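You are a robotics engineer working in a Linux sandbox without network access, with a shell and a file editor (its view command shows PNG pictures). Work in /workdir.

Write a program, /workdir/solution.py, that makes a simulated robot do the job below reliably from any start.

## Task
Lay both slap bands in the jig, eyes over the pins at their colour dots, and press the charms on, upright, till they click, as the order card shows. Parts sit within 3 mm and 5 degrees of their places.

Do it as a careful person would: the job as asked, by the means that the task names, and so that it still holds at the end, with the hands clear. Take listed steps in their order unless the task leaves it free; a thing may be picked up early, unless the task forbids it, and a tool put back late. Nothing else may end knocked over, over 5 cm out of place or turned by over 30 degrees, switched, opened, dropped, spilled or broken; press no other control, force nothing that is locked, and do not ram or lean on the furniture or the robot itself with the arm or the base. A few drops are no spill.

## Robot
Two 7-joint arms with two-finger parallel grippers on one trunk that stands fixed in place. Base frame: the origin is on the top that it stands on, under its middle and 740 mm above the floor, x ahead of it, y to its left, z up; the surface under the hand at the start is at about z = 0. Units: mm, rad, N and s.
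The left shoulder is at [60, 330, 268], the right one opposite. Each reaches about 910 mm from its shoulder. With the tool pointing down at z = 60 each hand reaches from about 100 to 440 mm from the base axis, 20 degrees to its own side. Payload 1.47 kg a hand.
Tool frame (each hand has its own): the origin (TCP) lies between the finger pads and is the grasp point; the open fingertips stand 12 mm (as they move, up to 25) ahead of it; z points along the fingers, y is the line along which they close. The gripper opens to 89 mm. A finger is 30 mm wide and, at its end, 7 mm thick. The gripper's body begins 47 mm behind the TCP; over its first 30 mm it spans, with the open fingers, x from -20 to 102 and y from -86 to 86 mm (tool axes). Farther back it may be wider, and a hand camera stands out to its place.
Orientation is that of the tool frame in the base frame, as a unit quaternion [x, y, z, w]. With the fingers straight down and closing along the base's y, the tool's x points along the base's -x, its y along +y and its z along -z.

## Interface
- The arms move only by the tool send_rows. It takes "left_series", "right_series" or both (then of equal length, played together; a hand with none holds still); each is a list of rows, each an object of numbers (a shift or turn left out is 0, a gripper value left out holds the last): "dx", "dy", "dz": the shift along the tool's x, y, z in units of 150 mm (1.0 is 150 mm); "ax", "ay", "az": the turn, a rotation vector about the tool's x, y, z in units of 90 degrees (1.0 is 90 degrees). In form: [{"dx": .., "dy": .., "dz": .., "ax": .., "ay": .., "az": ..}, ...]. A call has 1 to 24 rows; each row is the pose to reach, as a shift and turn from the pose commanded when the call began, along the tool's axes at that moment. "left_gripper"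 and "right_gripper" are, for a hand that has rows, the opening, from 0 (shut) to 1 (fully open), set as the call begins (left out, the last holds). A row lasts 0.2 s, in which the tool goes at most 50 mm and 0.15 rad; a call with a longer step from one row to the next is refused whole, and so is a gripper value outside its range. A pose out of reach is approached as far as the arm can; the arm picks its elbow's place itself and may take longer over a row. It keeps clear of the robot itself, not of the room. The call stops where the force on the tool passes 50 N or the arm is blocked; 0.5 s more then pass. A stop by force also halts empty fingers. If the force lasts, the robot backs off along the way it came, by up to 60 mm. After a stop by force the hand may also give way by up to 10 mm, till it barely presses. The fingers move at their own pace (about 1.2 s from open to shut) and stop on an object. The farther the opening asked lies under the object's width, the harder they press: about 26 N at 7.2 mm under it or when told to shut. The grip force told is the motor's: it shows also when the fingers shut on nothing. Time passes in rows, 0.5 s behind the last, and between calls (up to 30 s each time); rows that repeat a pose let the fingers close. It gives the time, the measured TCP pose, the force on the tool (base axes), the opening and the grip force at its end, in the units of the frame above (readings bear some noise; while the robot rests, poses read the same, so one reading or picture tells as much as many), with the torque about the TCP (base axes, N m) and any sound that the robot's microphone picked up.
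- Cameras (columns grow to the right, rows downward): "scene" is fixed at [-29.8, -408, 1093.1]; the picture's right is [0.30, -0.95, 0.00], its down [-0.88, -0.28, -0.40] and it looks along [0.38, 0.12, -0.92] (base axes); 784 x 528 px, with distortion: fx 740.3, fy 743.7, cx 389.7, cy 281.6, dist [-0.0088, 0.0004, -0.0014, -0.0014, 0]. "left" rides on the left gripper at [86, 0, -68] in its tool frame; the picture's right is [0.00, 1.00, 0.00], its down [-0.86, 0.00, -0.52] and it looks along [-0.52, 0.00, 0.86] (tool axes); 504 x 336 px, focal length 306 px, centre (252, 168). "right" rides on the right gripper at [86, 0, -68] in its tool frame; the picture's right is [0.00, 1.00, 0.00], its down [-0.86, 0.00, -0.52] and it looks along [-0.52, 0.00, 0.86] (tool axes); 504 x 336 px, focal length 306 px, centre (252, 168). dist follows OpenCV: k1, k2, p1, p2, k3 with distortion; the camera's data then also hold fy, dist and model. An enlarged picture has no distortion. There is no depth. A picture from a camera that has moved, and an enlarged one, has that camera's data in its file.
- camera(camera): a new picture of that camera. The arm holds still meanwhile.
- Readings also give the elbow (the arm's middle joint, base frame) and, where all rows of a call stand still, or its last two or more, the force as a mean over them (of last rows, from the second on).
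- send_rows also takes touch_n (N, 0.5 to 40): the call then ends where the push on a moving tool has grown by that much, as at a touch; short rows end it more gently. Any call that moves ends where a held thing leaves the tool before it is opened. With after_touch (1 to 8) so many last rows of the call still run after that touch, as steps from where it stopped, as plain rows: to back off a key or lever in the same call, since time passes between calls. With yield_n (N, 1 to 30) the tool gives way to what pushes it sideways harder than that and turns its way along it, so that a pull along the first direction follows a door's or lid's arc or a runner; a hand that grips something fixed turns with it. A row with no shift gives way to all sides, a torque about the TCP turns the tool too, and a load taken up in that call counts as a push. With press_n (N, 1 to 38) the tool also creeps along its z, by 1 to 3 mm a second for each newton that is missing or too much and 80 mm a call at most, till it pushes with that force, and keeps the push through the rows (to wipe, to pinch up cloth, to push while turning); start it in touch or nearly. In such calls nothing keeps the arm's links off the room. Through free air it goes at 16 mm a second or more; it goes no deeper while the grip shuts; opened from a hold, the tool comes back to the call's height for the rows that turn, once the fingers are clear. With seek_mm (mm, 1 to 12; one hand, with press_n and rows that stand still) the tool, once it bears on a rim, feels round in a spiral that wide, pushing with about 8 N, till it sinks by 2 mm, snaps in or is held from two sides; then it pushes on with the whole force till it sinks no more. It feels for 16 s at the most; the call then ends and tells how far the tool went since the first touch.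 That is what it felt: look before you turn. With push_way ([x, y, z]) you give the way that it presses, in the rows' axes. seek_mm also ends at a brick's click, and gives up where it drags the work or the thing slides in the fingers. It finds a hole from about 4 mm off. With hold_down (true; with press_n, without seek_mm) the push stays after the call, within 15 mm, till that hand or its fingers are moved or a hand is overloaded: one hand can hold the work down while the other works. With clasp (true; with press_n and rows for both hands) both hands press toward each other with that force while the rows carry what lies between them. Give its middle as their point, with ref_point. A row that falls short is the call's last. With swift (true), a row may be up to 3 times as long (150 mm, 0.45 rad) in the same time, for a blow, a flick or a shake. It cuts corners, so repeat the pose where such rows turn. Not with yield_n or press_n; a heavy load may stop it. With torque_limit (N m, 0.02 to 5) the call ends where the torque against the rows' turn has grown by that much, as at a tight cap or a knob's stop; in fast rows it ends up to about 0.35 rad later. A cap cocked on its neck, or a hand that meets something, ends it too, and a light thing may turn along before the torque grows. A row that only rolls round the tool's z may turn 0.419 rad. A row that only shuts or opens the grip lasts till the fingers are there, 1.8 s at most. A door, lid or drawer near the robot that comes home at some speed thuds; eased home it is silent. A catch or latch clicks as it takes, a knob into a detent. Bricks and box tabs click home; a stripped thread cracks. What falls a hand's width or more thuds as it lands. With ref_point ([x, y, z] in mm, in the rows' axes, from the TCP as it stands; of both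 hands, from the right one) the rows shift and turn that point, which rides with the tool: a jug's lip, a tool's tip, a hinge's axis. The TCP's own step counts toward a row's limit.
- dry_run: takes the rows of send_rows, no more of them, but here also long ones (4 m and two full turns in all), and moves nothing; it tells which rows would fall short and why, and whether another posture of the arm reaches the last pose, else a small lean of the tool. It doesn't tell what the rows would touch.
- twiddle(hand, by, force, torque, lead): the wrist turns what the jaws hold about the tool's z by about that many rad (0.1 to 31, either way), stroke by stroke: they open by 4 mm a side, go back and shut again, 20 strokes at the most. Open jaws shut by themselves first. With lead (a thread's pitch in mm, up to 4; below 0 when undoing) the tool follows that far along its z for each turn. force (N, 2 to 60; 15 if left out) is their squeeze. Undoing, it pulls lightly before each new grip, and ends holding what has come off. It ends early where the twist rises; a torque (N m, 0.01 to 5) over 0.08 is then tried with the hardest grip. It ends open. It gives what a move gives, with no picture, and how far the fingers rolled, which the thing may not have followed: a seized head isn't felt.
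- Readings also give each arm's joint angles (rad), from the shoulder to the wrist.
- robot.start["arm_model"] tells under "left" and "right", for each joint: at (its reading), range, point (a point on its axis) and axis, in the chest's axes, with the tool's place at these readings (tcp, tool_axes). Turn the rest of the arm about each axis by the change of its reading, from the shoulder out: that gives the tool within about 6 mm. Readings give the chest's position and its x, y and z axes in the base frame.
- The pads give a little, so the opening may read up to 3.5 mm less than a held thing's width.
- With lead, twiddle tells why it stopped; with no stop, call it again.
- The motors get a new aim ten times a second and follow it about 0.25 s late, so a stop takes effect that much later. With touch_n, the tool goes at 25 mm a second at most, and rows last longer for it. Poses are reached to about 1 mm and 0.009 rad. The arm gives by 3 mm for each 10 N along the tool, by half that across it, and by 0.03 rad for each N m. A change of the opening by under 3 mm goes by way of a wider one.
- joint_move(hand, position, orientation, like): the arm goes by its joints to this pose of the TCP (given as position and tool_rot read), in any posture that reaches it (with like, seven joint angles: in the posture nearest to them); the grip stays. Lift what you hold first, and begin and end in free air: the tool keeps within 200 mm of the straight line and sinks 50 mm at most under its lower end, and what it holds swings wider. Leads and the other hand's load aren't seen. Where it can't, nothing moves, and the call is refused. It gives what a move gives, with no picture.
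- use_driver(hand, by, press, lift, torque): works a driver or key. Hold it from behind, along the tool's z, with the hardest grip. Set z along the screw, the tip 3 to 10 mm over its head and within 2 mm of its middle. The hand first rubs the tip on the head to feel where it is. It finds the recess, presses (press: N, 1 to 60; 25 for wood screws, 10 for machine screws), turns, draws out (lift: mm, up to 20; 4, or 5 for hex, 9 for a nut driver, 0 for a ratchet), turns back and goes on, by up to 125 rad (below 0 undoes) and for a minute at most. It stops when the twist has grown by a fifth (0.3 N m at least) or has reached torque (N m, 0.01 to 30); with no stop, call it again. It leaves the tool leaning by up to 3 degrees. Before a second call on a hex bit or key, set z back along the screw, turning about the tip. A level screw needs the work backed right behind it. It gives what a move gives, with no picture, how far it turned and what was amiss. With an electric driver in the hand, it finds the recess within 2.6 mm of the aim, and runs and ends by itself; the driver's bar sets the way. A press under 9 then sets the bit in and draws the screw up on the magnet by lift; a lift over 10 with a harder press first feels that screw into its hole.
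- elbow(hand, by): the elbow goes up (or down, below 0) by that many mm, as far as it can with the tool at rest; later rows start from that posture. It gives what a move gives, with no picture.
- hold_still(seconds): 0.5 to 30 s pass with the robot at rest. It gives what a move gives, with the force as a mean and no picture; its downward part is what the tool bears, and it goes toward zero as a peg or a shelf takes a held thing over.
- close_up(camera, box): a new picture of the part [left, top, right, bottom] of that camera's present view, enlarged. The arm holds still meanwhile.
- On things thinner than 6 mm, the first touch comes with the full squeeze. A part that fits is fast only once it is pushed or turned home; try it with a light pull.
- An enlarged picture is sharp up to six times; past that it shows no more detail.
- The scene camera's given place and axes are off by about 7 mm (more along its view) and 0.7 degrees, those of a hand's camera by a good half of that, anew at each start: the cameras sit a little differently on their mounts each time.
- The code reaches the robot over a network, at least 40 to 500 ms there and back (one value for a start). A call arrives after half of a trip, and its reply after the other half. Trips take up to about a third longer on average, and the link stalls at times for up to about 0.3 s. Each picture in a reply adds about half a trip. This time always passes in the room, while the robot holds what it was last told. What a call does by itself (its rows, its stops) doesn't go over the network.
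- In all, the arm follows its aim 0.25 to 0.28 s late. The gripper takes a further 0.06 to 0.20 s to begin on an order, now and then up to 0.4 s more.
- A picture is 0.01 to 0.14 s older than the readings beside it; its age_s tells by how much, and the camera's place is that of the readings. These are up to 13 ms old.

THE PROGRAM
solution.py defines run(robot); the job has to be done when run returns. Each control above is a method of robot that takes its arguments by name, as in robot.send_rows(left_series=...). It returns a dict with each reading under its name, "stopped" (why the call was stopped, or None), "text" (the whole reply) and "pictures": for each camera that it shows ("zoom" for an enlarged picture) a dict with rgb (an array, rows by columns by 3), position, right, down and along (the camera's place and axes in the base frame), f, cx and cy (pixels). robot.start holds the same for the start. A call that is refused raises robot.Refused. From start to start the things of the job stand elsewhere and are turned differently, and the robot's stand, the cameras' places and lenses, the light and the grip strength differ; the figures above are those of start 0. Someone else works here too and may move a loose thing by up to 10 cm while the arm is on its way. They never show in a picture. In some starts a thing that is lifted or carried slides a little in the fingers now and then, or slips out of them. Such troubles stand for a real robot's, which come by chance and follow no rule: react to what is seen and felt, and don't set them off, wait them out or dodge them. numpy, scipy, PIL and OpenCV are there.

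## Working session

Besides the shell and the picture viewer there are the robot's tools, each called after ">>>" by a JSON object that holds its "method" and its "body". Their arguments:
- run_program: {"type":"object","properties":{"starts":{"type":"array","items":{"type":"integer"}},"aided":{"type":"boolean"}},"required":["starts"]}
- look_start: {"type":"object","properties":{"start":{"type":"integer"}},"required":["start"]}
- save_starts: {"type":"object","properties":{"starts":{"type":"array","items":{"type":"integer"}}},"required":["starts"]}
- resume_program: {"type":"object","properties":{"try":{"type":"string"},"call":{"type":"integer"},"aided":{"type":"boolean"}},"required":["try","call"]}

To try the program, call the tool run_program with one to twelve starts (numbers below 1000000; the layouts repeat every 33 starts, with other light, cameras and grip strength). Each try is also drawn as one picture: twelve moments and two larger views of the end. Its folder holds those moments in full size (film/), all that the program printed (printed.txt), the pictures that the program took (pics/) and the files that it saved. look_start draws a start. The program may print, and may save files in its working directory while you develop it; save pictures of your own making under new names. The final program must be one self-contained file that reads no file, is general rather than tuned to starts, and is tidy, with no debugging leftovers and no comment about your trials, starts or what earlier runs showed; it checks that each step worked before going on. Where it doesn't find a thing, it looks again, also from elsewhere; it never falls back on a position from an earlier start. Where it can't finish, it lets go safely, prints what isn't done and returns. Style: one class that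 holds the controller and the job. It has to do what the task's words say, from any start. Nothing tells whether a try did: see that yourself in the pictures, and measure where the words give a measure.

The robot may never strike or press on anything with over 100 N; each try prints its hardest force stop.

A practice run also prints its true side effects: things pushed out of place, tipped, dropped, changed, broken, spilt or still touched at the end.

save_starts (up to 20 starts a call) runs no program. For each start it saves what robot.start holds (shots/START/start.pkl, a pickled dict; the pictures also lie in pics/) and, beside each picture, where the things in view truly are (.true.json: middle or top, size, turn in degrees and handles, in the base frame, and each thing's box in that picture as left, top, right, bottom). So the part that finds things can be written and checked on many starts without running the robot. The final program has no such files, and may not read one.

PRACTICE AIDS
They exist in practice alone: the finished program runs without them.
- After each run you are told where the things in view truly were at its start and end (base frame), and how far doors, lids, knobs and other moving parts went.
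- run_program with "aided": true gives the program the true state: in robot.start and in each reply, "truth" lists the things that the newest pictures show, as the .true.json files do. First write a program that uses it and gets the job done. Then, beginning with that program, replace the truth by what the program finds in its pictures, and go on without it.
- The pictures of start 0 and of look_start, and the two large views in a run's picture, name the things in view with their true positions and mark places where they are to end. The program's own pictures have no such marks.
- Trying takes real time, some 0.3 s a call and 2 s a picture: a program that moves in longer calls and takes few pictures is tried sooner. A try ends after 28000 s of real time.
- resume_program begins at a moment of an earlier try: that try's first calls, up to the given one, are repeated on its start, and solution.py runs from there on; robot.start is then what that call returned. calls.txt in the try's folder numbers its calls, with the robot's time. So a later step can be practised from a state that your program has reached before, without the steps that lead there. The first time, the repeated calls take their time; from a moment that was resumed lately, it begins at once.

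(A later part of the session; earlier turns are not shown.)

```bash
cd /workdir; cat src/c_survey.py src/d_card.py src/e_charm.py
```

```text
# ---------------------------------------------------------------- finding things on the table

MAP_STEP = 2.0
MAP = np.stack(np.meshgrid(np.arange(-40, 800, MAP_STEP), np.arange(-900, 900, MAP_STEP), indexing='ij'), -1)


def on_map(image, places):
    """Reads a map of the table at these places."""
    cells = (np.asarray(places, float)[..., :2] - MAP[0, 0]) / MAP_STEP
    return sample(image.astype(np.float32), cells[..., ::-1])


def mosaic(views, images, z):
    """Lays one-channel images of the views onto the level z; each spot comes from its most central view."""
    points = np.dstack([MAP, np.full(MAP.shape[:2], z)])
    result, best = np.zeros((2,) + MAP.shape[:2], np.float32)
    for view, image in zip(views, images):
        pixels, _ = project(view, points)
        inside = sample(ndimage.distance_transform_edt(np.pad(view.clear, 1))[1:-1, 1:-1].astype(np.float32), pixels)
        better = inside > np.maximum(best, 1)
        result[better], best[better] = sample(image.astype(np.float32), pixels)[better], inside[better]
    return result


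def has_hue(view, colour):
    way, chroma = colour[:3] - 1 / 3, view.tint[..., :3] - 1 / 3
    along = chroma @ way / (way @ way)
    across = norm(chroma - along[..., None] * way, axis=2)
    return (along > 0.55) & (across < 0.4 * along * norm(way)) & (view.clear > 0.5)


def bare_table(view, colour):
    """Where the view shows the table, whose colour is about this one."""
    chroma = cv2.GaussianBlur(view.tint, (0, 0), 1.0)[..., :3]
    alike = (norm(chroma - colour[:3], axis=2) < 0.05) & (view.clear > 0.5)
    return norm(chroma - np.median(chroma[alike], 0), axis=2) < 0.04 if alike.mean() > 0.02 else alike


def colour_at(views, points):
    looks = [(view, project(view, points)[0]) for view in views]
    colours = np.vstack([sample(view.tint, pixels)[visible(view, pixels)] for view, pixels in looks])
    return np.median(colours, 0) if len(colours) else None


def spots(view, width, z):
    """Places and strengths of things about this wide that differ from all round them, clearest first."""
    size = width * view.f / (view.eye[2, 3] - z)
    colours = np.dstack([view.tint[..., 1:] * SHADED[1:], view.tint[..., 0], view.clear])
    weakest, ways = np.ones_like(view.clear), np.zeros_like(view.clear)
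    for way in ring(0, 0, 0, size * 1.1, np.arange(0, 360, 15))[:, :2]:
        beside = cv2.warpAffine(colours, np.c_[np.eye(2), way], tuple(PICTURE))
        known = (beside[..., 4] * view.clear > 0.99).astype(np.float32)
        differs = np.minimum(norm((beside - colours)[..., :4], axis=2), 0.2) * known
        share, total = (cv2.GaussianBlur(image, (0, 0), size / 4) for image in (known, differs))
        weakest = np.where(share > 0.8, np.minimum(weakest, total / (share + 1e-6)), weakest)
        ways += share > 0.8
    strength = weakest * (ways > 13)
    rows, columns = np.nonzero((strength > 0.03) & (strength == ndimage.maximum_filter(strength, int(size * 1.3) | 1)))
    order = np.argsort(-strength[rows, columns])
    return ground(view, np.c_[columns, rows][order], z), strength[rows, columns][order]


def locate_jig(views):
    """The jig's rough pose, from the pattern of its two dots and four guides."""
    found = np.vstack([spots(view, 11.0, JIG_TOP)[0] for view in views])[:, :2]
    marks = np.vstack([DOTS, GUIDES])[:, :2]
    gaps = norm(found[:, None] - found, axis=2)
    guesses = []
    for a, b in product(marks[:2], marks[2:]):
        for i, j in zip(*np.nonzero(np.abs(gaps - norm(b - a)) < 9)):
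            yaw = np.arctan2(*(found[j] - found[i])[::-1]) - np.arctan2(*(b - a)[::-1])
            turn = np.array([[np.cos(yaw), np.sin(yaw)], [-np.sin(yaw), np.cos(yaw)]])
            centre = (found[i] + found[j] - (a + b) @ turn) / 2
            misses = norm((marks @ turn + centre)[:, None] - found, axis=2).min(1)
            between = (np.abs((found - centre) @ turn.T) < (125, 12)).all(1).sum()
            guesses.append((np.minimum(misses, 12).sum() + 4 * between, *centre, yaw))
    poses = []
    for _, x, y, yaw in sorted(guesses):
        if len(poses) < 8 and all(norm(p[:2, 3] - (x, y)) > 8 or abs(wrap(heading(p) - yaw)) > 0.1 for p in poses):
            poses.append(level((x, y, JIG_TOP), yaw))
    fits = [fit([view], JIG, pose, (9, 9, 5, .3, .3, 3), (10, 7, 4, 3)) for pose in poses for view in views]
    return max(fits, key=lambda result: result.agree[1:] @ (result.seen[1:] > 5) + result.agree[0], default=None)


def band_guesses(views, colour):
    """Rough poses of the long, narrow things of this colour, the longest first."""
    top = REST_TOP + BAND_THICK
    mask = ndimage.binary_fill_holes(mosaic(views, [has_hue(view, colour) for view in views], top) > 0.5)
    labels, _ = ndimage.label(mask)
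    guesses = []
    for label in 1 + np.nonzero(np.bincount(labels.ravel())[1:] * MAP_STEP ** 2 > 1500)[0]:
        places = MAP[labels == label]
        way = np.linalg.eigh(np.cov(places.T))[1][:, 1]
        along = (places - places.mean(0)) @ way
        width = np.sqrt(12) * np.std(places @ (way[1], -way[0]))
        if 90 < np.ptp(along) < 270 and 15 < width < 40:
            middle = places.mean(0) + way * (along.max() + along.min()) / 2
            guesses.append((np.ptp(along), level((*middle, top), np.arctan2(way[1], way[0]))))
    return [pose for _, pose in sorted(guesses, key=lambda guess: -guess[0])]


def locate_band(view, colour):
    """The band of this colour in a view that shows all of it, with its eye end told from the other."""
    fits = []
    for guess, z, turn in product(band_guesses([view], colour)[:2], (BAND_THICK, JIG_TOP), (0, np.pi)):
        place = ground(view, project(view, guess[:3, 3])[0], z)
        fits.append(fit([view], BAND, level(place, heading(guess) + turn), (6, 6, 8, 2, 2, 3), (6, 4, 2.5, 1.5, 1)))
    return max(fits, key=lambda result: result.score, default=None)


# ---------------------------------------------------------------- the order card

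CARD_PITCH, CARD_ROW, CARD_DISC = 48.7, 48.1, 20.6
CARD_FACE = lattice((-199, 221), (-133, 167), [0])
DISC = Thing(body=np.vstack([ring(0, 0, 0, 25, np.arange(45, 140, 15) + half) for half in (0, 180)]),
             parts=[outline(ring(0, 0, 0, CARD_DISC, np.arange(0, 360, 5)), hole=True)])
SIGN_SCALE = 0.86 * CHARM_WIDTH / 2 / CARD_DISC
FACE_STEP = 0.125
FACE = np.dstack(np.meshgrid(*[np.arange(-72, 73) * FACE_STEP] * 2) + (np.zeros((145, 145)),))
FACE_RADIUS = norm(FACE, axis=2)


def card_guess(views, colours):
    """The place where most of the lanes' colours is seen."""
    printed = mosaic(views, [sum(has_hue(view, colour) for colour in colours) for view in views], 90.0)
    densest = MAP.reshape(-1, 2)[np.argmax(cv2.GaussianBlur(printed, (0, 0), 70 / MAP_STEP))]
    return np.average(MAP, (0, 1), printed * (norm((MAP - densest) * (2, 1), axis=2) < 300) + 1e-9)


def strip_marks(view, colour):
    """Pixels of the eye and of the seven discs on the card's strip of this colour, or None."""
    _, labels, stats, _ = cv2.connectedComponentsWithStats(has_hue(view, colour).astype(np.uint8))
    for label in 1 + np.argsort(-stats[1:, cv2.CC_STAT_AREA])[:3]:
        strip = (labels == label).astype(np.uint8)
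        hull = cv2.fillConvexPoly(np.zeros_like(strip), cv2.convexHull(cv2.findNonZero(strip)), 1)
        room = cv2.GaussianBlur(ndimage.distance_transform_edt((hull > strip) & (view.clear > 0.5)), (0, 0), 1.0)
        holes = []
        for _ in range(8):
            row, column = np.unravel_index(np.argmax(room), room.shape)
            holes.append((column, row, room[row, column]))
            cv2.circle(room, (int(column), int(row)), int(1.45 * room[row, column]) + 1, 0.0, -1)
        holes = np.array(holes)
        holes = holes[np.argsort(norm(holes[:, :2] - holes[-1, :2], axis=1))]
        steps = np.maximum(norm(np.diff(holes[:, :2], axis=0), axis=1), 1)
        discs = holes[1:, 2] / steps
        if steps.min() > 8 and 0.25 < discs.min() and discs.max() < 0.6 and 0.04 < holes[0, 2] / steps[0] < 0.22:
            return holes[:, :2]
    return None


def planar_poses(view, points, pixels):
    """The poses of a flat pattern that bring its points onto these pixels, with their misses, best first."""
    flat = (np.asarray(pixels, float) - view.centre) / view.f
    _, turns, shifts, misses = cv2.solvePnPGeneric(points, flat, np.eye(3), None, flags=cv2.SOLVEPNP_IPPE)
    return [(view.eye @ frame(shift.ravel(), turn.ravel()), float(miss[0]) * view.f)
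            for turn, shift, miss in zip(turns, shifts, misses) if np.isfinite(turn).all()]


def locate_card(view, colours):
    """The card's pose and, for each lane's colour, the places of its seven discs on the card."""
    strips = [strip_marks(view, colour) for colour in colours]
    if any(strip is None for strip in strips):
        return None
    along, across = strips[0][-1] - strips[0][0], strips[0][3] - strips[1][3]
    upper = np.sign(along[1] * across[0] - along[0] * across[1])
    rows = [lattice((np.arange(8) - 3.5) * CARD_PITCH, [side * upper * CARD_ROW], [0]) for side in (1, -1)]
    for pose, miss in planar_poses(view, np.vstack(rows), np.vstack(strips))[:1]:
        if miss < 1.2:
            return pose, [row[1:] for row in rows]
    return None


def read_design(view, guess):
    """The sign on the card's disc at about this pose, as it looks on a charm."""
    disc = fit([view], DISC, guess, (3, 3, 8, 1.5, 1.5, .001), (3, 2, 1, 1))
    if disc.score < 0.6 or disc.seen[0] < 0.8 * len(trace(view, disc.pose, DISC.parts[0])[0]):
        return None
    face = cv2.GaussianBlur(sample(view.rgb, project(view, carry(disc.pose, FACE / SIGN_SCALE))[0]), (0, 0), 0.8)
    edge = CARD_DISC * SIGN_SCALE
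    paint = np.median(face[(FACE_RADIUS > 0.8 * edge) & (FACE_RADIUS < 0.88 * edge)], 0)
    differs = norm(face - paint, axis=2) * (FACE_RADIUS < 0.88 * edge)
    mask = differs > 0.5 * np.percentile(differs[FACE_RADIUS < 0.88 * edge], 92)
    ink = np.median(face[ndimage.binary_erosion(mask, iterations=2)], 0)
    fine = cv2.resize(differs.astype(np.float32), None, fx=4, fy=4, interpolation=cv2.INTER_CUBIC) > 0.5 * norm(ink - paint)
    parts = []
    for contour in cv2.findContours(fine.astype(np.uint8), cv2.RETR_LIST, cv2.CHAIN_APPROX_NONE)[0]:
        if len(contour) > 60:
            smooth = ndimage.gaussian_filter1d(contour[:, 0].astype(float), 4, axis=0, mode='wrap')[::4]
            points = ((smooth + 0.5) / 4 - 0.5) * FACE_STEP + FACE[0, 0, :2]
            parts.append(outline(np.c_[points, np.zeros(len(points))], convex=False))
    free = (ndimage.distance_transform_edt(~mask) * FACE_STEP > 0.8) & (FACE_RADIUS < 7.5)
    design = Thing(mask=mask.astype(np.float32), contrast=ink - paint, parts=parts, body=FACE[free][::37])
    design.rosette, design.middle, design.stretch = rosette(design.mask)
    folds = {n: overlap(design.mask, turned(design.mask, 360 / n)) for n in range(2, 9)}
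    design.round = min(folds.values()) > 0.75
    design.folds = 2 if design.round else max(folds, key=folds.get) if max(folds.values()) > 0.82 else 1
    return design


def turned(image, degrees):
    return ndimage.rotate(image, degrees, reshape=False, order=1)


def overlap(a, b):
    return np.minimum(a, b).sum() / np.maximum(a, b).sum()


def same_colours(a, b):
    """Whether two contrasts of sign against ground agree in sense and hue."""
    hue_a, hue_b = a - a.mean(), b - b.mean()
    return a.mean() * b.mean() > 0 and hue_a @ hue_b > 0.8 * norm(hue_a) * norm(hue_b) and norm(hue_a) > 0.06 * norm(a)


# ---------------------------------------------------------------- charms

LEANING = rad(11)
ROSETTE_RADII = np.arange(0.1, 3.0, 0.14)
ROSETTE_TURNS = np.arange(0, 360, 3)


def rosette(mask):
    """A shape in polar form with its slant and size taken out, and the middle and stretch that do so."""
    pixels = np.argwhere(mask > 0.5)[:, ::-1]
    middle = pixels.mean(0)
    values, axes = np.linalg.eigh(np.cov(pixels.T) + np.eye(2) / 12)
    stretch = axes * np.sqrt(values) @ axes.T
    polar = ROSETTE_RADII[:, None, None] * ring(0, 0, 0, 1, ROSETTE_TURNS)[:, :2]
    return sample(mask, middle + polar @ stretch), middle, stretch


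def likeness(view, pose, design):
    """How well the picture shows this design on a charm at this pose, from 0 to 1."""
    inside = FACE_RADIUS < 8.0
    pixels, depth = project(view, carry(pose, FACE))
    inside &= visible(view, pixels)
    if inside.sum() < 8000:
        return 0.0
    soft = cv2.GaussianBlur(design.mask, (0, 0), 1.0 + 0.8 * depth.mean() / view.f / FACE_STEP)
    shading = np.c_[np.ones(inside.sum()), FACE[inside][:, :2]]
    both = np.c_[soft[inside], sample(view.rgb, pixels)[inside]]
    both -= shading @ np.linalg.lstsq(shading, both, rcond=None)[0]
    sign, seen = both[:, 0], both[:, 1:]
    contrast = sign @ seen / (sign @ sign)
    if not same_colours(contrast, design.contrast):
        return 0.0
    return float(np.corrcoef(sign, seen @ contrast)[0, 1])


def sign_guesses(view, designs, size):
    """Rough poses of all shapes in the view that look like one of the designs; size is pixels per mm."""
    lab = cv2.cvtColor(cv2.GaussianBlur(view.rgb, (0, 0), max(0.6, 0.13 * size)) / 255, cv2.COLOR_RGB2Lab)
    channels = (lab[..., 0] * 2.55, lab[..., 1] * 2 + 110, lab[..., 2] * 2 + 100)
    finder = cv2.MSER_create(3, int(12 * size ** 2), int(140 * size ** 2), 0.5, 0.02)
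    regions = [region for channel in channels
               for region in finder.detectRegions(np.clip(channel, 0, 255).astype(np.uint8))[0]]
    spectra = np.conj(np.fft.rfft([d.rosette * ROSETTE_RADII[:, None] for d in designs]))
    areas = np.array([d.rosette.sum(1) @ ROSETTE_RADII for d in designs])
    corners = lattice((-5, 5), (-5, 5), [0])
    guesses = []
    for region in regions:
        low = region.min(0) - 1
        if np.ptp(region, axis=0).max() > 22 * size:
            continue
        mask = np.zeros(np.ptp(region, axis=0)[::-1] + 3, np.float32)
        mask[tuple((region - low).T[::-1])] = 1
        polar, middle, stretch = rosette(mask[::-1].copy())
        common = np.fft.irfft((spectra * np.fft.rfft(polar)).sum(1))
        shares = common / (areas[:, None] + polar.sum(1) @ ROSETTE_RADII - common)
        for index in np.nonzero(shares.max(1) > max(0.62, shares.max() - 0.08))[0]:
            design = designs[index]
            spokes = ((corners - FACE[0, 0])[:, :2] / FACE_STEP - design.middle) @ inv(design.stretch)
            near = np.nonzero(shares[index] > shares[index].max() - 0.05)[0]
            turns = Rotation.from_euler('z', ROSETTE_TURNS[near, None], degrees=True).as_matrix()[:, :2, :2]
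            pixels = (middle + spokes @ turns.transpose(0, 2, 1) @ stretch) * (1, -1) + low + (0, len(mask) - 1)
            flat = ground(view, pixels, CHARM_THICK)[..., :2]
            sides = np.linalg.svd(np.stack([flat[:, 2] - flat[:, 0], flat[:, 1] - flat[:, 0]], 1), compute_uv=False)
            skew = 1 - sides[:, 1] / sides[:, 0]
            choice = np.argmin(skew) if skew.min() < 0.06 else np.argmax(shares[index, near])
            guesses.append(Thing(share=shares[index].max(), design=design, pixels=pixels[choice]))
    guesses.sort(key=lambda guess: -guess.share)
    kept = []
    for guess in guesses:
        twins = [k for k in kept if k.design is guess.design and norm((k.pixels - guess.pixels).mean(0)) < 5 * size]
        if len(twins) < 2 and all(norm(k.pixels - guess.pixels, axis=1).max() > 0.8 * size for k in twins):
            kept.append(guess)
    return [(k.design, pose) for k in kept for pose, _ in planar_poses(view, corners, k.pixels) if tilt(pose) < rad(75)]


def fit_charm(view, design, guess, spread):
    pose = fit([view], design, guess, spread, (1.0, 0.7, 0.5, 0.4)).pose
    return Thing(design=design, pose=pose, score=likeness(view, pose, design))


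def recognise(view, designs, distance):
    """The charms of these designs in the view, which lie at about this distance, the surest first."""
    found = []
    for design, guess in sign_guesses(view, designs, view.f / distance):
        if abs(guess[2, 3] - 15) < 0.3 * distance and likeness(view, guess, design) > 0.6:
            found.append(fit_charm(view, design, guess, (30, 30, 30, 15, 15, 15)))
    charms = []
    for charm in sorted(found, key=lambda c: 0.02 * tilt(c.pose) - c.score):
        charm.pixel = project(view, charm.pose[:3, 3])[0]
        if charm.score > 0.85 and all(norm(charm.pixel - c.pixel) > 9 * view.f / distance for c in charms):
            charms.append(charm)
    return charms


def size_up(view, charm):
    """Finds the rim round a recognised sign. The rim tells the charm's distance and its middle."""
    sign, eye = charm.pose, view.eye[:3, 3]
    if tilt(sign) < LEANING:
        turns = rad(np.arange(0, 180, 30)) if charm.design.round else [0]
        fits = [fit_charm(view, charm.design, level(sign[:3, 3], heading(sign) + turn), (9, 9, 9, .2, .2, 60))
                for turn in turns]
        sign = max(fits, key=lambda c: c.score).pose
    rims = [trace(view, sign, part) for part in RIM.parts]
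    points, ways = (np.vstack([rim[k][::3] for rim in rims]) for k in (0, 1))
    weights = np.concatenate([np.full(len(rim[0][::3]), part.weight) for rim, part in zip(rims, RIM.parts)])
    ratios = np.arange(0.8, 1.25, 0.008)
    shifts = lattice(*[np.arange(-1.2, 1.3, 0.2)] * 2, [0]) @ sign[:3, :3].T
    middles = (eye + ratios[:, None, None] * (sign[:3, 3] - eye) + shifts).reshape(-1, 3)
    colours = cv2.GaussianBlur(view.tint * SHADED, (0, 0), 1.0)
    outward = 0.15 * np.cross(ways, (0, 0, 1))
    inner, outer = (project(view, middles[:, None] + (points + side * outward) @ sign[:3, :3].T)[0] for side in (-1, 1))
    steps = np.minimum(norm(sample(colours, outer) - sample(colours, inner), axis=2), 0.08)
    pose = sign.copy()
    pose[:3, 3] = middles[np.argmax(steps * visible(view, outer) * visible(view, inner) @ weights)]
    rim = fit([view], RIM, pose, (1, 1, 2, .001, .001, .001), (0.4, 0.35))
    pose[:3, 3] = rim.pose[:3, 3]
    ratio = (pose[:3, 3] - eye) @ sign[:3, 2] / ((sign[:3, 3] - eye) @ sign[:3, 2])
    printed = np.diag([ratio, ratio, ratio, 1.0])
    printed[:3, 3] = carry(inv(pose), eye + ratio * (sign[:3, 3] - eye))
    parts = [outline(carry(printed, part.points), convex=False) for part in charm.design.parts]
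    return Thing(design=charm.design, pose=pose, printed=printed, score=charm.score, rim=rim.agree[0],
                 model=Thing(body=carry(printed, charm.design.body), parts=parts + RIM.parts))
```

```bash
cd /workdir; cat src/f_ctrl.py src/g_find.py
```

```text
# ---------------------------------------------------------------- the robot and the job

OPEN, CHARM_OPENING, BAND_OPENING = 89.0, 32.0, 42.0
HOVER, HIGH = 100.0, 340.0
REACH, ROLL = (205.0, 695.0), rad(165)
BAND_LOAD = lattice(np.linspace(-115, 115, 13), (-12.5, 12.5), [-BAND_THICK])
ATTEMPTS = 5


def hand_corners(opening):
    """Points on the outside of the hand and its camera, in tool axes."""
    wide = 42 + opening / 2
    return np.vstack([finger_corners(opening, 1), finger_corners(opening, -1),
                      lattice((-20, 20), np.linspace(-wide, wide, 5), (-47, -77)),
                      lattice((60, 102), (-45, 0, 45), (-47, -77)),
                      lattice((-75, 0, 60, 110), (-55, 0, 55), (-110, -160, -210))])


def underfoot(pose, opening, obstacles, margin=1.5):
    """How many of the obstacle points (x, y, top) the fingertips would come down on."""
    flat = np.abs(carry(inv(level(pose[:3, 3], heading(pose))), obstacles)[:, :2])
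    return int(((flat[:, 0] < 15 + margin) & (np.abs(flat[:, 1] - (opening + 34) / 4) < (opening - 6) / 4 + margin)
                & (obstacles[:, 2] > pose[2, 3] - tip_reach(opening) - 0.5)).sum())


def disc_points(place, top):
    return np.vstack([ring(place[0], place[1], top, radius, np.arange(0, 360, 15)) for radius in (5, 10)])


class Bracelets:
    """Drives both arms through the job. A step that fails raises RuntimeError and is taken up anew."""

    def __init__(self, robot):
        self.robot, self.now = robot, robot.start
        self.base = {hand: np.array(robot.start['arm_model'][hand]['point'][0][:2]) for hand in SIDE}
        self.seat = {hand: np.eye(4) for hand in SIDE}
        self.mount = {hand: inv(self.pose(hand)) @ make_view(robot.start['pictures'][hand], np.eye(4)).told
                      for hand in SIDE}
        self.hand, self.held, self.snapped = 'left', None, False
        self.jig = self.card = self.table = self.room = None
        self.table_colour, self.calibrated = {}, set()
        self.lanes = [Thing(y=y, colour=None, band=None, done=False, failures=0) for y in LANES]
        self.slots, self.designs, self.charms, self.views = [], [], [], []
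        self.spots, self.surveys = np.empty((0, 3)), 0

    # ------------------------------------------------------------ moving

    def pose(self, hand=None):
        hand = hand or self.hand
        return frame(self.now[hand + '_position'], Rotation.from_quat(self.now[hand + '_tool_rot']).as_rotvec())

    def opening(self, hand=None):
        return self.now[(hand or self.hand) + '_width']

    def bearing(self, hand, pose):
        return np.arctan2(*(pose[:2, 3] - self.base[hand])[::-1])

    def roll(self, hand, pose):
        """The tool's yaw against the arm's own direction; the wrist cannot turn through half a circle."""
        return wrap(np.arctan2(pose[0, 1], -pose[1, 1]) - self.bearing(hand, pose))

    def free(self, poses, opening, load=None):
        """Whether the hand and its load keep off the card and the robot's stands in all these poses."""
        corners = hand_corners(opening) if load is None else np.vstack([hand_corners(opening), load])
        points = np.vstack([carry(pose, corners) for pose in poses])
        stands = [(base, 68) for base in self.base.values()] + [((0, 0), 42)]
        if any(((norm(points[:, :2] - place, axis=1) < radius) & (points[:, 2] < 330)).any() for place, radius in stands):
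            return False
        if self.card is None:
            return True
        local = carry(inv(self.card), points)
        beside = (local[:, 0] < CARD_FACE[0, 0] - 10) | (local[:, 0] > CARD_FACE[-1, 0] + 10)
        return bool((beside | (local[:, 2] > 10) | (points[:, 2] > carry(self.card, CARD_FACE)[:, 2].max() + 20)).all())

    def within(self, hand, pose, opening, load=None):
        """Whether this hand should be able to come down to the pose."""
        return (REACH[0] < norm(pose[:2, 3] - self.base[hand]) < REACH[1] and abs(self.roll(hand, pose)) < ROLL
                and self.free([raised(pose, by) for by in (0, 35, 70)], opening, load))

    def line(self, hand, start, goal, step=45.0):
        """Poses from start to goal, a row apart; they bend round the arm's stand and slow down at the end."""
        yaw = self.roll(hand, goal) - self.roll(hand, start) + self.bearing(hand, goal) - self.bearing(hand, start)
        lean = turn_between(level((0, 0, 0), yaw) @ start, goal)
        places = np.linspace(start[:3, 3], goal[:3, 3], 60)
        spokes = places[:, :2] - self.base[hand]
        radii = norm(spokes, axis=1)
        places[:, :2] += spokes * np.maximum(min(radii[0], radii[-1], 300) / radii - 1, 0)[:, None]
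        run = np.r_[0, np.cumsum(norm(np.diff(places, axis=0), axis=1) + 1e-9)]
        count = max(1, np.ceil(run[-1] / step), np.ceil((abs(yaw) + norm(lean)) / 0.145))
        poses = []
        for share in np.r_[np.arange(1, count), count - 0.35, count] / count:
            pose = level((0, 0, 0), yaw * share) @ start @ frame(turn=lean * share)
            pose[:3, 3] = [np.interp(share * run[-1], run, column) for column in places.T]
            poses.append(pose)
        return poses

    def route(self, hand, start, goal, opening, load=None):
        """A way up, across and to the goal that keeps hand and load off the room, or None."""
        def moved(pose, x=None, z=0.0):
            return frame((0 if x is None else x - pose[0, 3], 0, max(0.0, z - pose[2, 3]))) @ pose

        for z in (HOVER - 10, HIGH):
            first, last = moved(start, z=z), moved(goal, z=z)
            for vias in ([], [moved(first, 340)], [moved(last, 340)], [moved(first, 340), moved(last, 340)]):
                stops = [start, first, *vias, last, goal]
                legs = [self.line(hand, a, b) if np.abs(a - b).max() > 1e-6 else [] for a, b in zip(stops, stops[1:])]
                if self.free(sum(legs[1:], [goal]), opening, load):
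                    return sum(legs, []) or [goal]
        return None

    @staticmethod
    def rows(origin, poses):
        steps = [np.r_[carry(inv(origin), pose[:3, 3]) / 150, turn_between(origin, pose) / (np.pi / 2)] for pose in poses]
        return [dict(zip(('dx', 'dy', 'dz', 'ax', 'ay', 'az'), map(float, step))) for step in steps]

    def reachable(self, poses):
        """Asks the robot whether the working hand could follow these poses from where it is."""
        few = poses[::-1][::len(poses) // 24 + 1][::-1]
        try:
            reply = self.robot.dry_run(**{self.hand + '_series': self.rows(self.pose(), few)})
        except self.robot.Refused:
            return False
        return 'short' not in reply['text']

    def play(self, paths, opening=None, **options):
        """Sends each hand along its poses. Returns whether they ran to the end."""
        count = max(map(len, paths.values()))
        paths = {hand: [self.pose(hand)] + poses + poses[-1:] * (count - len(poses)) for hand, poses in paths.items()}
        for first in range(0, count, 24):
            call = {hand + '_series': self.rows(poses[first], poses[first + 1:first + 25]) for hand, poses in paths.items()}
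            if opening is not None:
                call.update({hand + '_gripper': opening / OPEN for hand in paths})
            self.now = self.robot.send_rows(**call, **options)
            self.snapped |= any('heard' in line and 'snap' in line for line in self.now['text'].splitlines())
            if self.now['stopped']:
                return False
        return all(norm(self.pose(hand)[:3, 3] - poses[-1][:3, 3]) < 12 for hand, poses in paths.items())

    def move(self, goal, step=45.0, **options):
        return self.play({self.hand: self.line(self.hand, self.pose(), goal, step)}, **options)

    def grip(self, opening):
        self.play({self.hand: [self.pose()]}, opening)

    def settle(self, goal, points, tolerance):
        """Corrects the hand till these points of it (tool axes) stand over their places at the goal."""
        for _ in range(5):
            miss = carry(self.pose(), points) - carry(goal, points)
            if norm(miss[:, :2], axis=1).max() < tolerance and np.abs(miss[:, 2]).max() < 1.5:
                return
            self.move(goal)

    def load(self):
        return carry(self.held.grasp, self.held.points) if self.held else None

    def travel(self, goal, opening=None):
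        poses = self.route(self.hand, self.pose(), goal, opening or self.opening(), self.load())
        if poses is None or not self.reachable(poses):
            raise RuntimeError('no way to the next pose')
        if not self.play({self.hand: poses}, opening):
            raise RuntimeError(f"the move ended early: {self.now['stopped'] or 'out of reach'}")

    def can_travel(self, *goals, opening):
        """Whether the working hand can visit these poses in turn."""
        poses = [self.pose()]
        for goal in goals:
            leg = self.route(self.hand, poses[-1], goal, opening)
            if leg is None:
                return False
            poses += leg
        return self.reachable(poses[1:])

    def park(self, hand):
        goal = tool((110, SIDE[hand] * 720, 300), SIDE[hand] * rad(60))
        if norm(self.pose(hand)[:3, 3] - goal[:3, 3]) > 20:
            poses = self.route(hand, self.pose(hand), goal, self.opening(hand))
            if poses is None or not self.play({hand: poses}):
                raise RuntimeError(f'the {hand} hand could not be parked')

    def use(self, hand):
        """Makes this the working hand and parks the other."""
        self.hand = hand
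        self.park(next(other for other in SIDE if other != hand))

    # ------------------------------------------------------------ looking

    def look(self, point=None, zoom=1.0, hand=None):
        """A picture of a hand's camera, enlarged about a point, with the fingers left out."""
        hand = hand or self.hand
        box = np.r_[0, 0, PICTURE]
        if point is not None:
            whole = self.robot.start['pictures'][hand]
            seen = carry(inv(self.pose(hand) @ self.mount[hand] @ self.seat[hand]), point)
            half = PICTURE / 2 / zoom
            middle = np.clip(seen[:2] / max(seen[2], 1) * whole['f'] + (whole['cx'], whole['cy']), half, PICTURE - half)
            box = np.round(np.r_[middle - half, middle + half])
        reply = self.robot.close_up(camera=hand, box=[int(edge) for edge in box])
        view = make_view(reply['pictures']['zoom'], self.seat[hand])
        view.hand = hand
        for side in (1, -1):
            hide(view, carry(self.pose(hand), finger_corners(self.opening(hand), side)), 1.0 if hand in self.calibrated else 5.0)
        return view

    def camera_at(self, hand, place, yaw, pitch):
        pose = tool((0, 0, 0), yaw, pitch)
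        return frame(place - carry(pose, self.mount[hand][:3, 3])) @ pose

    def aimed(self, hand, point, distance, yaw, pitch=0.0):
        """The tool pose that shows a point at this distance, above the fingers in the picture."""
        way = carry(tool((0, 0, 0), yaw, pitch), (-np.sin(rad(24)), 0, np.cos(rad(24))))
        return self.camera_at(hand, point - distance * way, yaw, pitch)

    def look_down_on(self, point, distance, yaws=None):
        """Brings a camera over a point, the working hand's if it can."""
        for hand in sorted(SIDE, key=lambda h: h != self.hand)[:1 if self.held else 2]:
            ahead = self.bearing(hand, frame(point))
            now = self.roll(hand, self.pose(hand))
            for yaw in sorted(ahead + rad(np.arange(-150, 151, 30)) if yaws is None else yaws,
                              key=lambda y: abs(wrap(y - ahead) - now)):
                goal = self.aimed(hand, point, distance, yaw, rad(15))
                if self.within(hand, goal, OPEN):
                    self.use(hand)
                    if self.can_travel(goal, opening=OPEN):
                        return self.travel(goal, OPEN)
        raise RuntimeError('no camera can be brought there')

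    # ------------------------------------------------------------ finding

    def survey(self, for_charms=False):
        """Looks over the whole table with both cameras, each time from somewhat other places."""
        x, shift = ((385, 0), (430, 90), (330, 45), (470, 140))[self.surveys % 4]
        self.surveys += 1
        self.views = []
        self.play({hand: self.line(hand, self.pose(hand), raised(self.pose(hand), max(0.0, HIGH - self.pose(hand)[2, 3])))
                   for hand in SIDE})
        if for_charms:
            self.charms, self.spots = [], np.empty((0, 3))
        for y in (660 + shift / 3, 400 + shift, 140 + shift, 140)[:4 if shift else 3]:
            goals = {hand: self.camera_at(hand, (x, side * y, 440), -side * np.pi / 2, rad(24)) for hand, side in SIDE.items()}
            for _ in range(2):
                if self.play({hand: self.line(hand, self.pose(hand), goal) for hand, goal in goals.items()}, OPEN):
                    break
            for hand in SIDE:
                self.views.append(self.look(hand=hand))
                if for_charms:
                    self.scan(self.views[-1])
        if self.table_colour:
            self.map_table()

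    def map_table(self):
        """Maps the table's extent and how far each place on it is from anything that lies there."""
        bare = mosaic(self.views, [bare_table(view, self.table_colour[view.hand]) for view in self.views], 0.0) > 0.5
        labels, _ = ndimage.label(ndimage.binary_opening(bare, iterations=3))
        sizes = np.bincount(labels.ravel())
        sizes[0] = 0
        ours = np.isin(labels, [label for label in np.nonzero(sizes > 1000)[0]
                                if norm(MAP[labels == label] - self.jig[:2, 3], axis=1).min() < 250])
        if ours.any():
            self.table = cv2.fillConvexPoly(np.zeros(ours.shape, np.uint8), cv2.convexHull(cv2.findNonZero(ours.astype(np.uint8))), 1)
            self.room = ndimage.distance_transform_edt(ours) * MAP_STEP

    def find_jig(self):
        for _ in range(3):
            self.survey()
            found = locate_jig(self.views)
            if found and found.score > 0.45:
                self.jig = level((*found.pose[:2, 3], JIG_TOP), heading(found.pose))
                self.look_down_on(self.jig[:3, 3], 400)
                view = self.look()
                found = fit([view], JIG, self.jig, (9, 9, 5, .4, .4, 3), (10, 7, 4, 3, 2))
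                if found.score > 0.45 and found.seen[1:3].all():
                    for lane, dot in zip(self.lanes, DOTS):
                        lane.colour = colour_at([view], carry(found.pose, ring(*dot, 2.0)))
                    self.jig = level((*found.pose[:2, 3], JIG_TOP), heading(found.pose))
                    return
        self.jig = None
        raise RuntimeError('the jig was not found')

    def calibrate(self, hand):
        """Finds how this hand's camera truly sits, from views of the jig all round."""
        self.use(hand)
        views, ahead = [], self.bearing(hand, self.jig)
        rounds = ((-125, 0), (-60, 22), (0, 0), (60, -10), (125, 20)), ((95, 0), (30, 15), (-30, -10), (-95, 15))
        for stations in rounds:
            for roll, pitch in stations:
                goal = self.aimed(hand, self.jig[:3, 3], 310, ahead + rad(roll), rad(pitch))
                if self.free([goal], OPEN) and abs(self.roll(hand, goal)) < ROLL and self.can_travel(goal, opening=OPEN):
                    self.travel(goal, OPEN)
                    views.append(self.look())
            if len(views) >= 4:
                break
        found = fit(views, JIG, self.jig, (10, 10, .7, .05, .05, 3), (10, 8, 6, 4, 3, 2, 1.5, 1), calibrate=True)
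        if len(views) < 2 or found.score < 0.5:
            self.jig = None
            raise RuntimeError('the jig was not where it had been seen')
        self.seat[hand] = found.seat
        self.jig = level((*found.pose[:2, 3], JIG_TOP), heading(found.pose))
        self.table_colour[hand] = colour_at(views, carry(self.jig, ring(0, 0, -JIG_TOP, 1) * (190, 130, 1)))
        self.calibrated.add(hand)
        for view in self.views:
            view.eye = view.told @ self.seat[view.hand]

    def read_card(self):
        """Finds the card and takes from it the sign for each stud."""
        middle = card_guess(self.views, [lane.colour for lane in self.lanes])
        for aside, back in ((0, 350), (70, 380), (-70, 380), (0, 420), (140, 330), (-140, 330)):
            place = np.r_[middle + (-back, aside), 380]
            for hand in sorted(SIDE, key=lambda h: abs(norm(place[:2] - self.base[h]) - 350)):
                goal = self.camera_at(hand, place, np.pi - np.arctan2(aside, back), -rad(31))
                self.use(hand)
                if abs(self.roll(hand, goal)) < rad(172) and self.can_travel(goal, opening=OPEN):
                    self.travel(goal, OPEN)
                    if self.read_discs():
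                        return
                    break
        raise RuntimeError('the order card could not be read')

    def read_discs(self):
        view = self.look()
        found = locate_card(view, [lane.colour for lane in self.lanes])
        if found is None:
            return False
        self.card, rows = found
        designs, slots = [], []
        for lane, row in zip(self.lanes, rows):
            for x, place in zip(STUDS_X, row):
                disc = self.card @ frame(place)
                design = read_design(self.look(disc[:3, 3], 5.0), disc)
                if design is None:
                    return False
                known = [d for d in designs if overlap(d.mask, design.mask) > 0.82 and same_colours(d.contrast, design.contrast)]
                designs += [] if known else [design]
                slots.append(Thing(lane=lane, x=x, design=(known or [design])[0], done=False, failures=0))
        self.designs, self.slots = designs, slots
        return True

    def find_band(self, lane):
        for attempt in range(3):
            if attempt:
                self.survey()
            for view in self.views:
                hide(view, carry(self.card, CARD_FACE), 8)
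            for guess in band_guesses(self.views, lane.colour)[:2]:
                for _ in range(2):
                    self.look_down_on(guess[:3, 3], 300)
                    view = self.look()
                    hide(view, carry(self.card, CARD_FACE), 8)
                    found = locate_band(view, lane.colour)
                    if found and found.score > 0.5 and np.count_nonzero(found.seen) > 6:
                        lane.band = found.pose
                        return
                    guess = (band_guesses([view], lane.colour) + [guess])[0]
        raise RuntimeError('a band was not found')

    def scan(self, view, near=None):
        """Enlarges each spot of this view that may be a charm and notes the charms of the order."""
        hide(view, carry(self.card, CARD_FACE), 8)
        places, strengths = spots(view, CHARM_WIDTH, CHARM_THICK)
        wanted = (on_map(self.table, places) > 0.5) & (strengths > (0.05 if self.surveys < 3 else 0.035))
        for base in self.base.values():
            wanted &= norm(places[:, :2] - base, axis=1) > 80
        if near is not None:
            wanted &= norm(places[:, :2] - near[:2], axis=1) < 170
        self.spots = np.vstack([self.spots, places[wanted & (strengths > 0.075)]])
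        taken = [self.slot_pose(slot)[:3, 3] for slot in self.slots if slot.done]
        for index in np.nonzero(wanted)[0]:
            pixel, distance = project(view, places[index])
            known = [project(view, place)[0] for place in taken + [charm.pose[:3, 3] for charm in self.charms]]
            if not wanted[index] or any(norm(pixel - other) < 14 * view.f / distance for other in known):
                continue
            zoom = self.look(places[index], min(6.0, distance / 60), view.hand)
            whole = [visible(zoom, project(zoom, ring(*place, 16))[0]).all() for place in places]
            wanted &= ~np.array(whole)
            for charm in recognise(zoom, self.designs, distance):
                charm.pose[:3, 3] = ground(zoom, charm.pixel, size_up(zoom, charm).pose[2, 3].clip(10, 33))
                if all(norm(charm.pose[:2, 3] - place[:2]) > 12 for place in taken + [c.pose[:3, 3] for c in self.charms]):
                    charm.clutter = self.clutter(zoom, charm.pose)
                    self.charms.append(charm)

    def clutter(self, view, pose):
        """Points round a charm where the view shows something else than the bare table."""
        points = lattice(*[np.arange(-36, 37, 2.0)] * 2, [0]) + (*pose[:2, 3], BOARD_TOP / 2)
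        others = Thing(**{**vars(view), 'clear': view.clear.copy()})
        hide(others, carry(pose, RIM.parts[0].points), 2.5)
        pixels, _ = project(view, points)
        covered = ndimage.binary_opening(~bare_table(view, self.table_colour[view.hand]) & (others.clear > 0.5), iterations=2)
        return points[sample(covered.astype(np.float32), pixels) > 0.5] + (0, 0, BOARD_TOP / 2)

    def lane_pose(self, lane):
        return self.jig @ frame((0, lane.y, BAND_THICK))

    def slot_pose(self, slot):
        return self.lane_pose(slot.lane) @ frame((slot.x, 0, CHARM_THICK))
```

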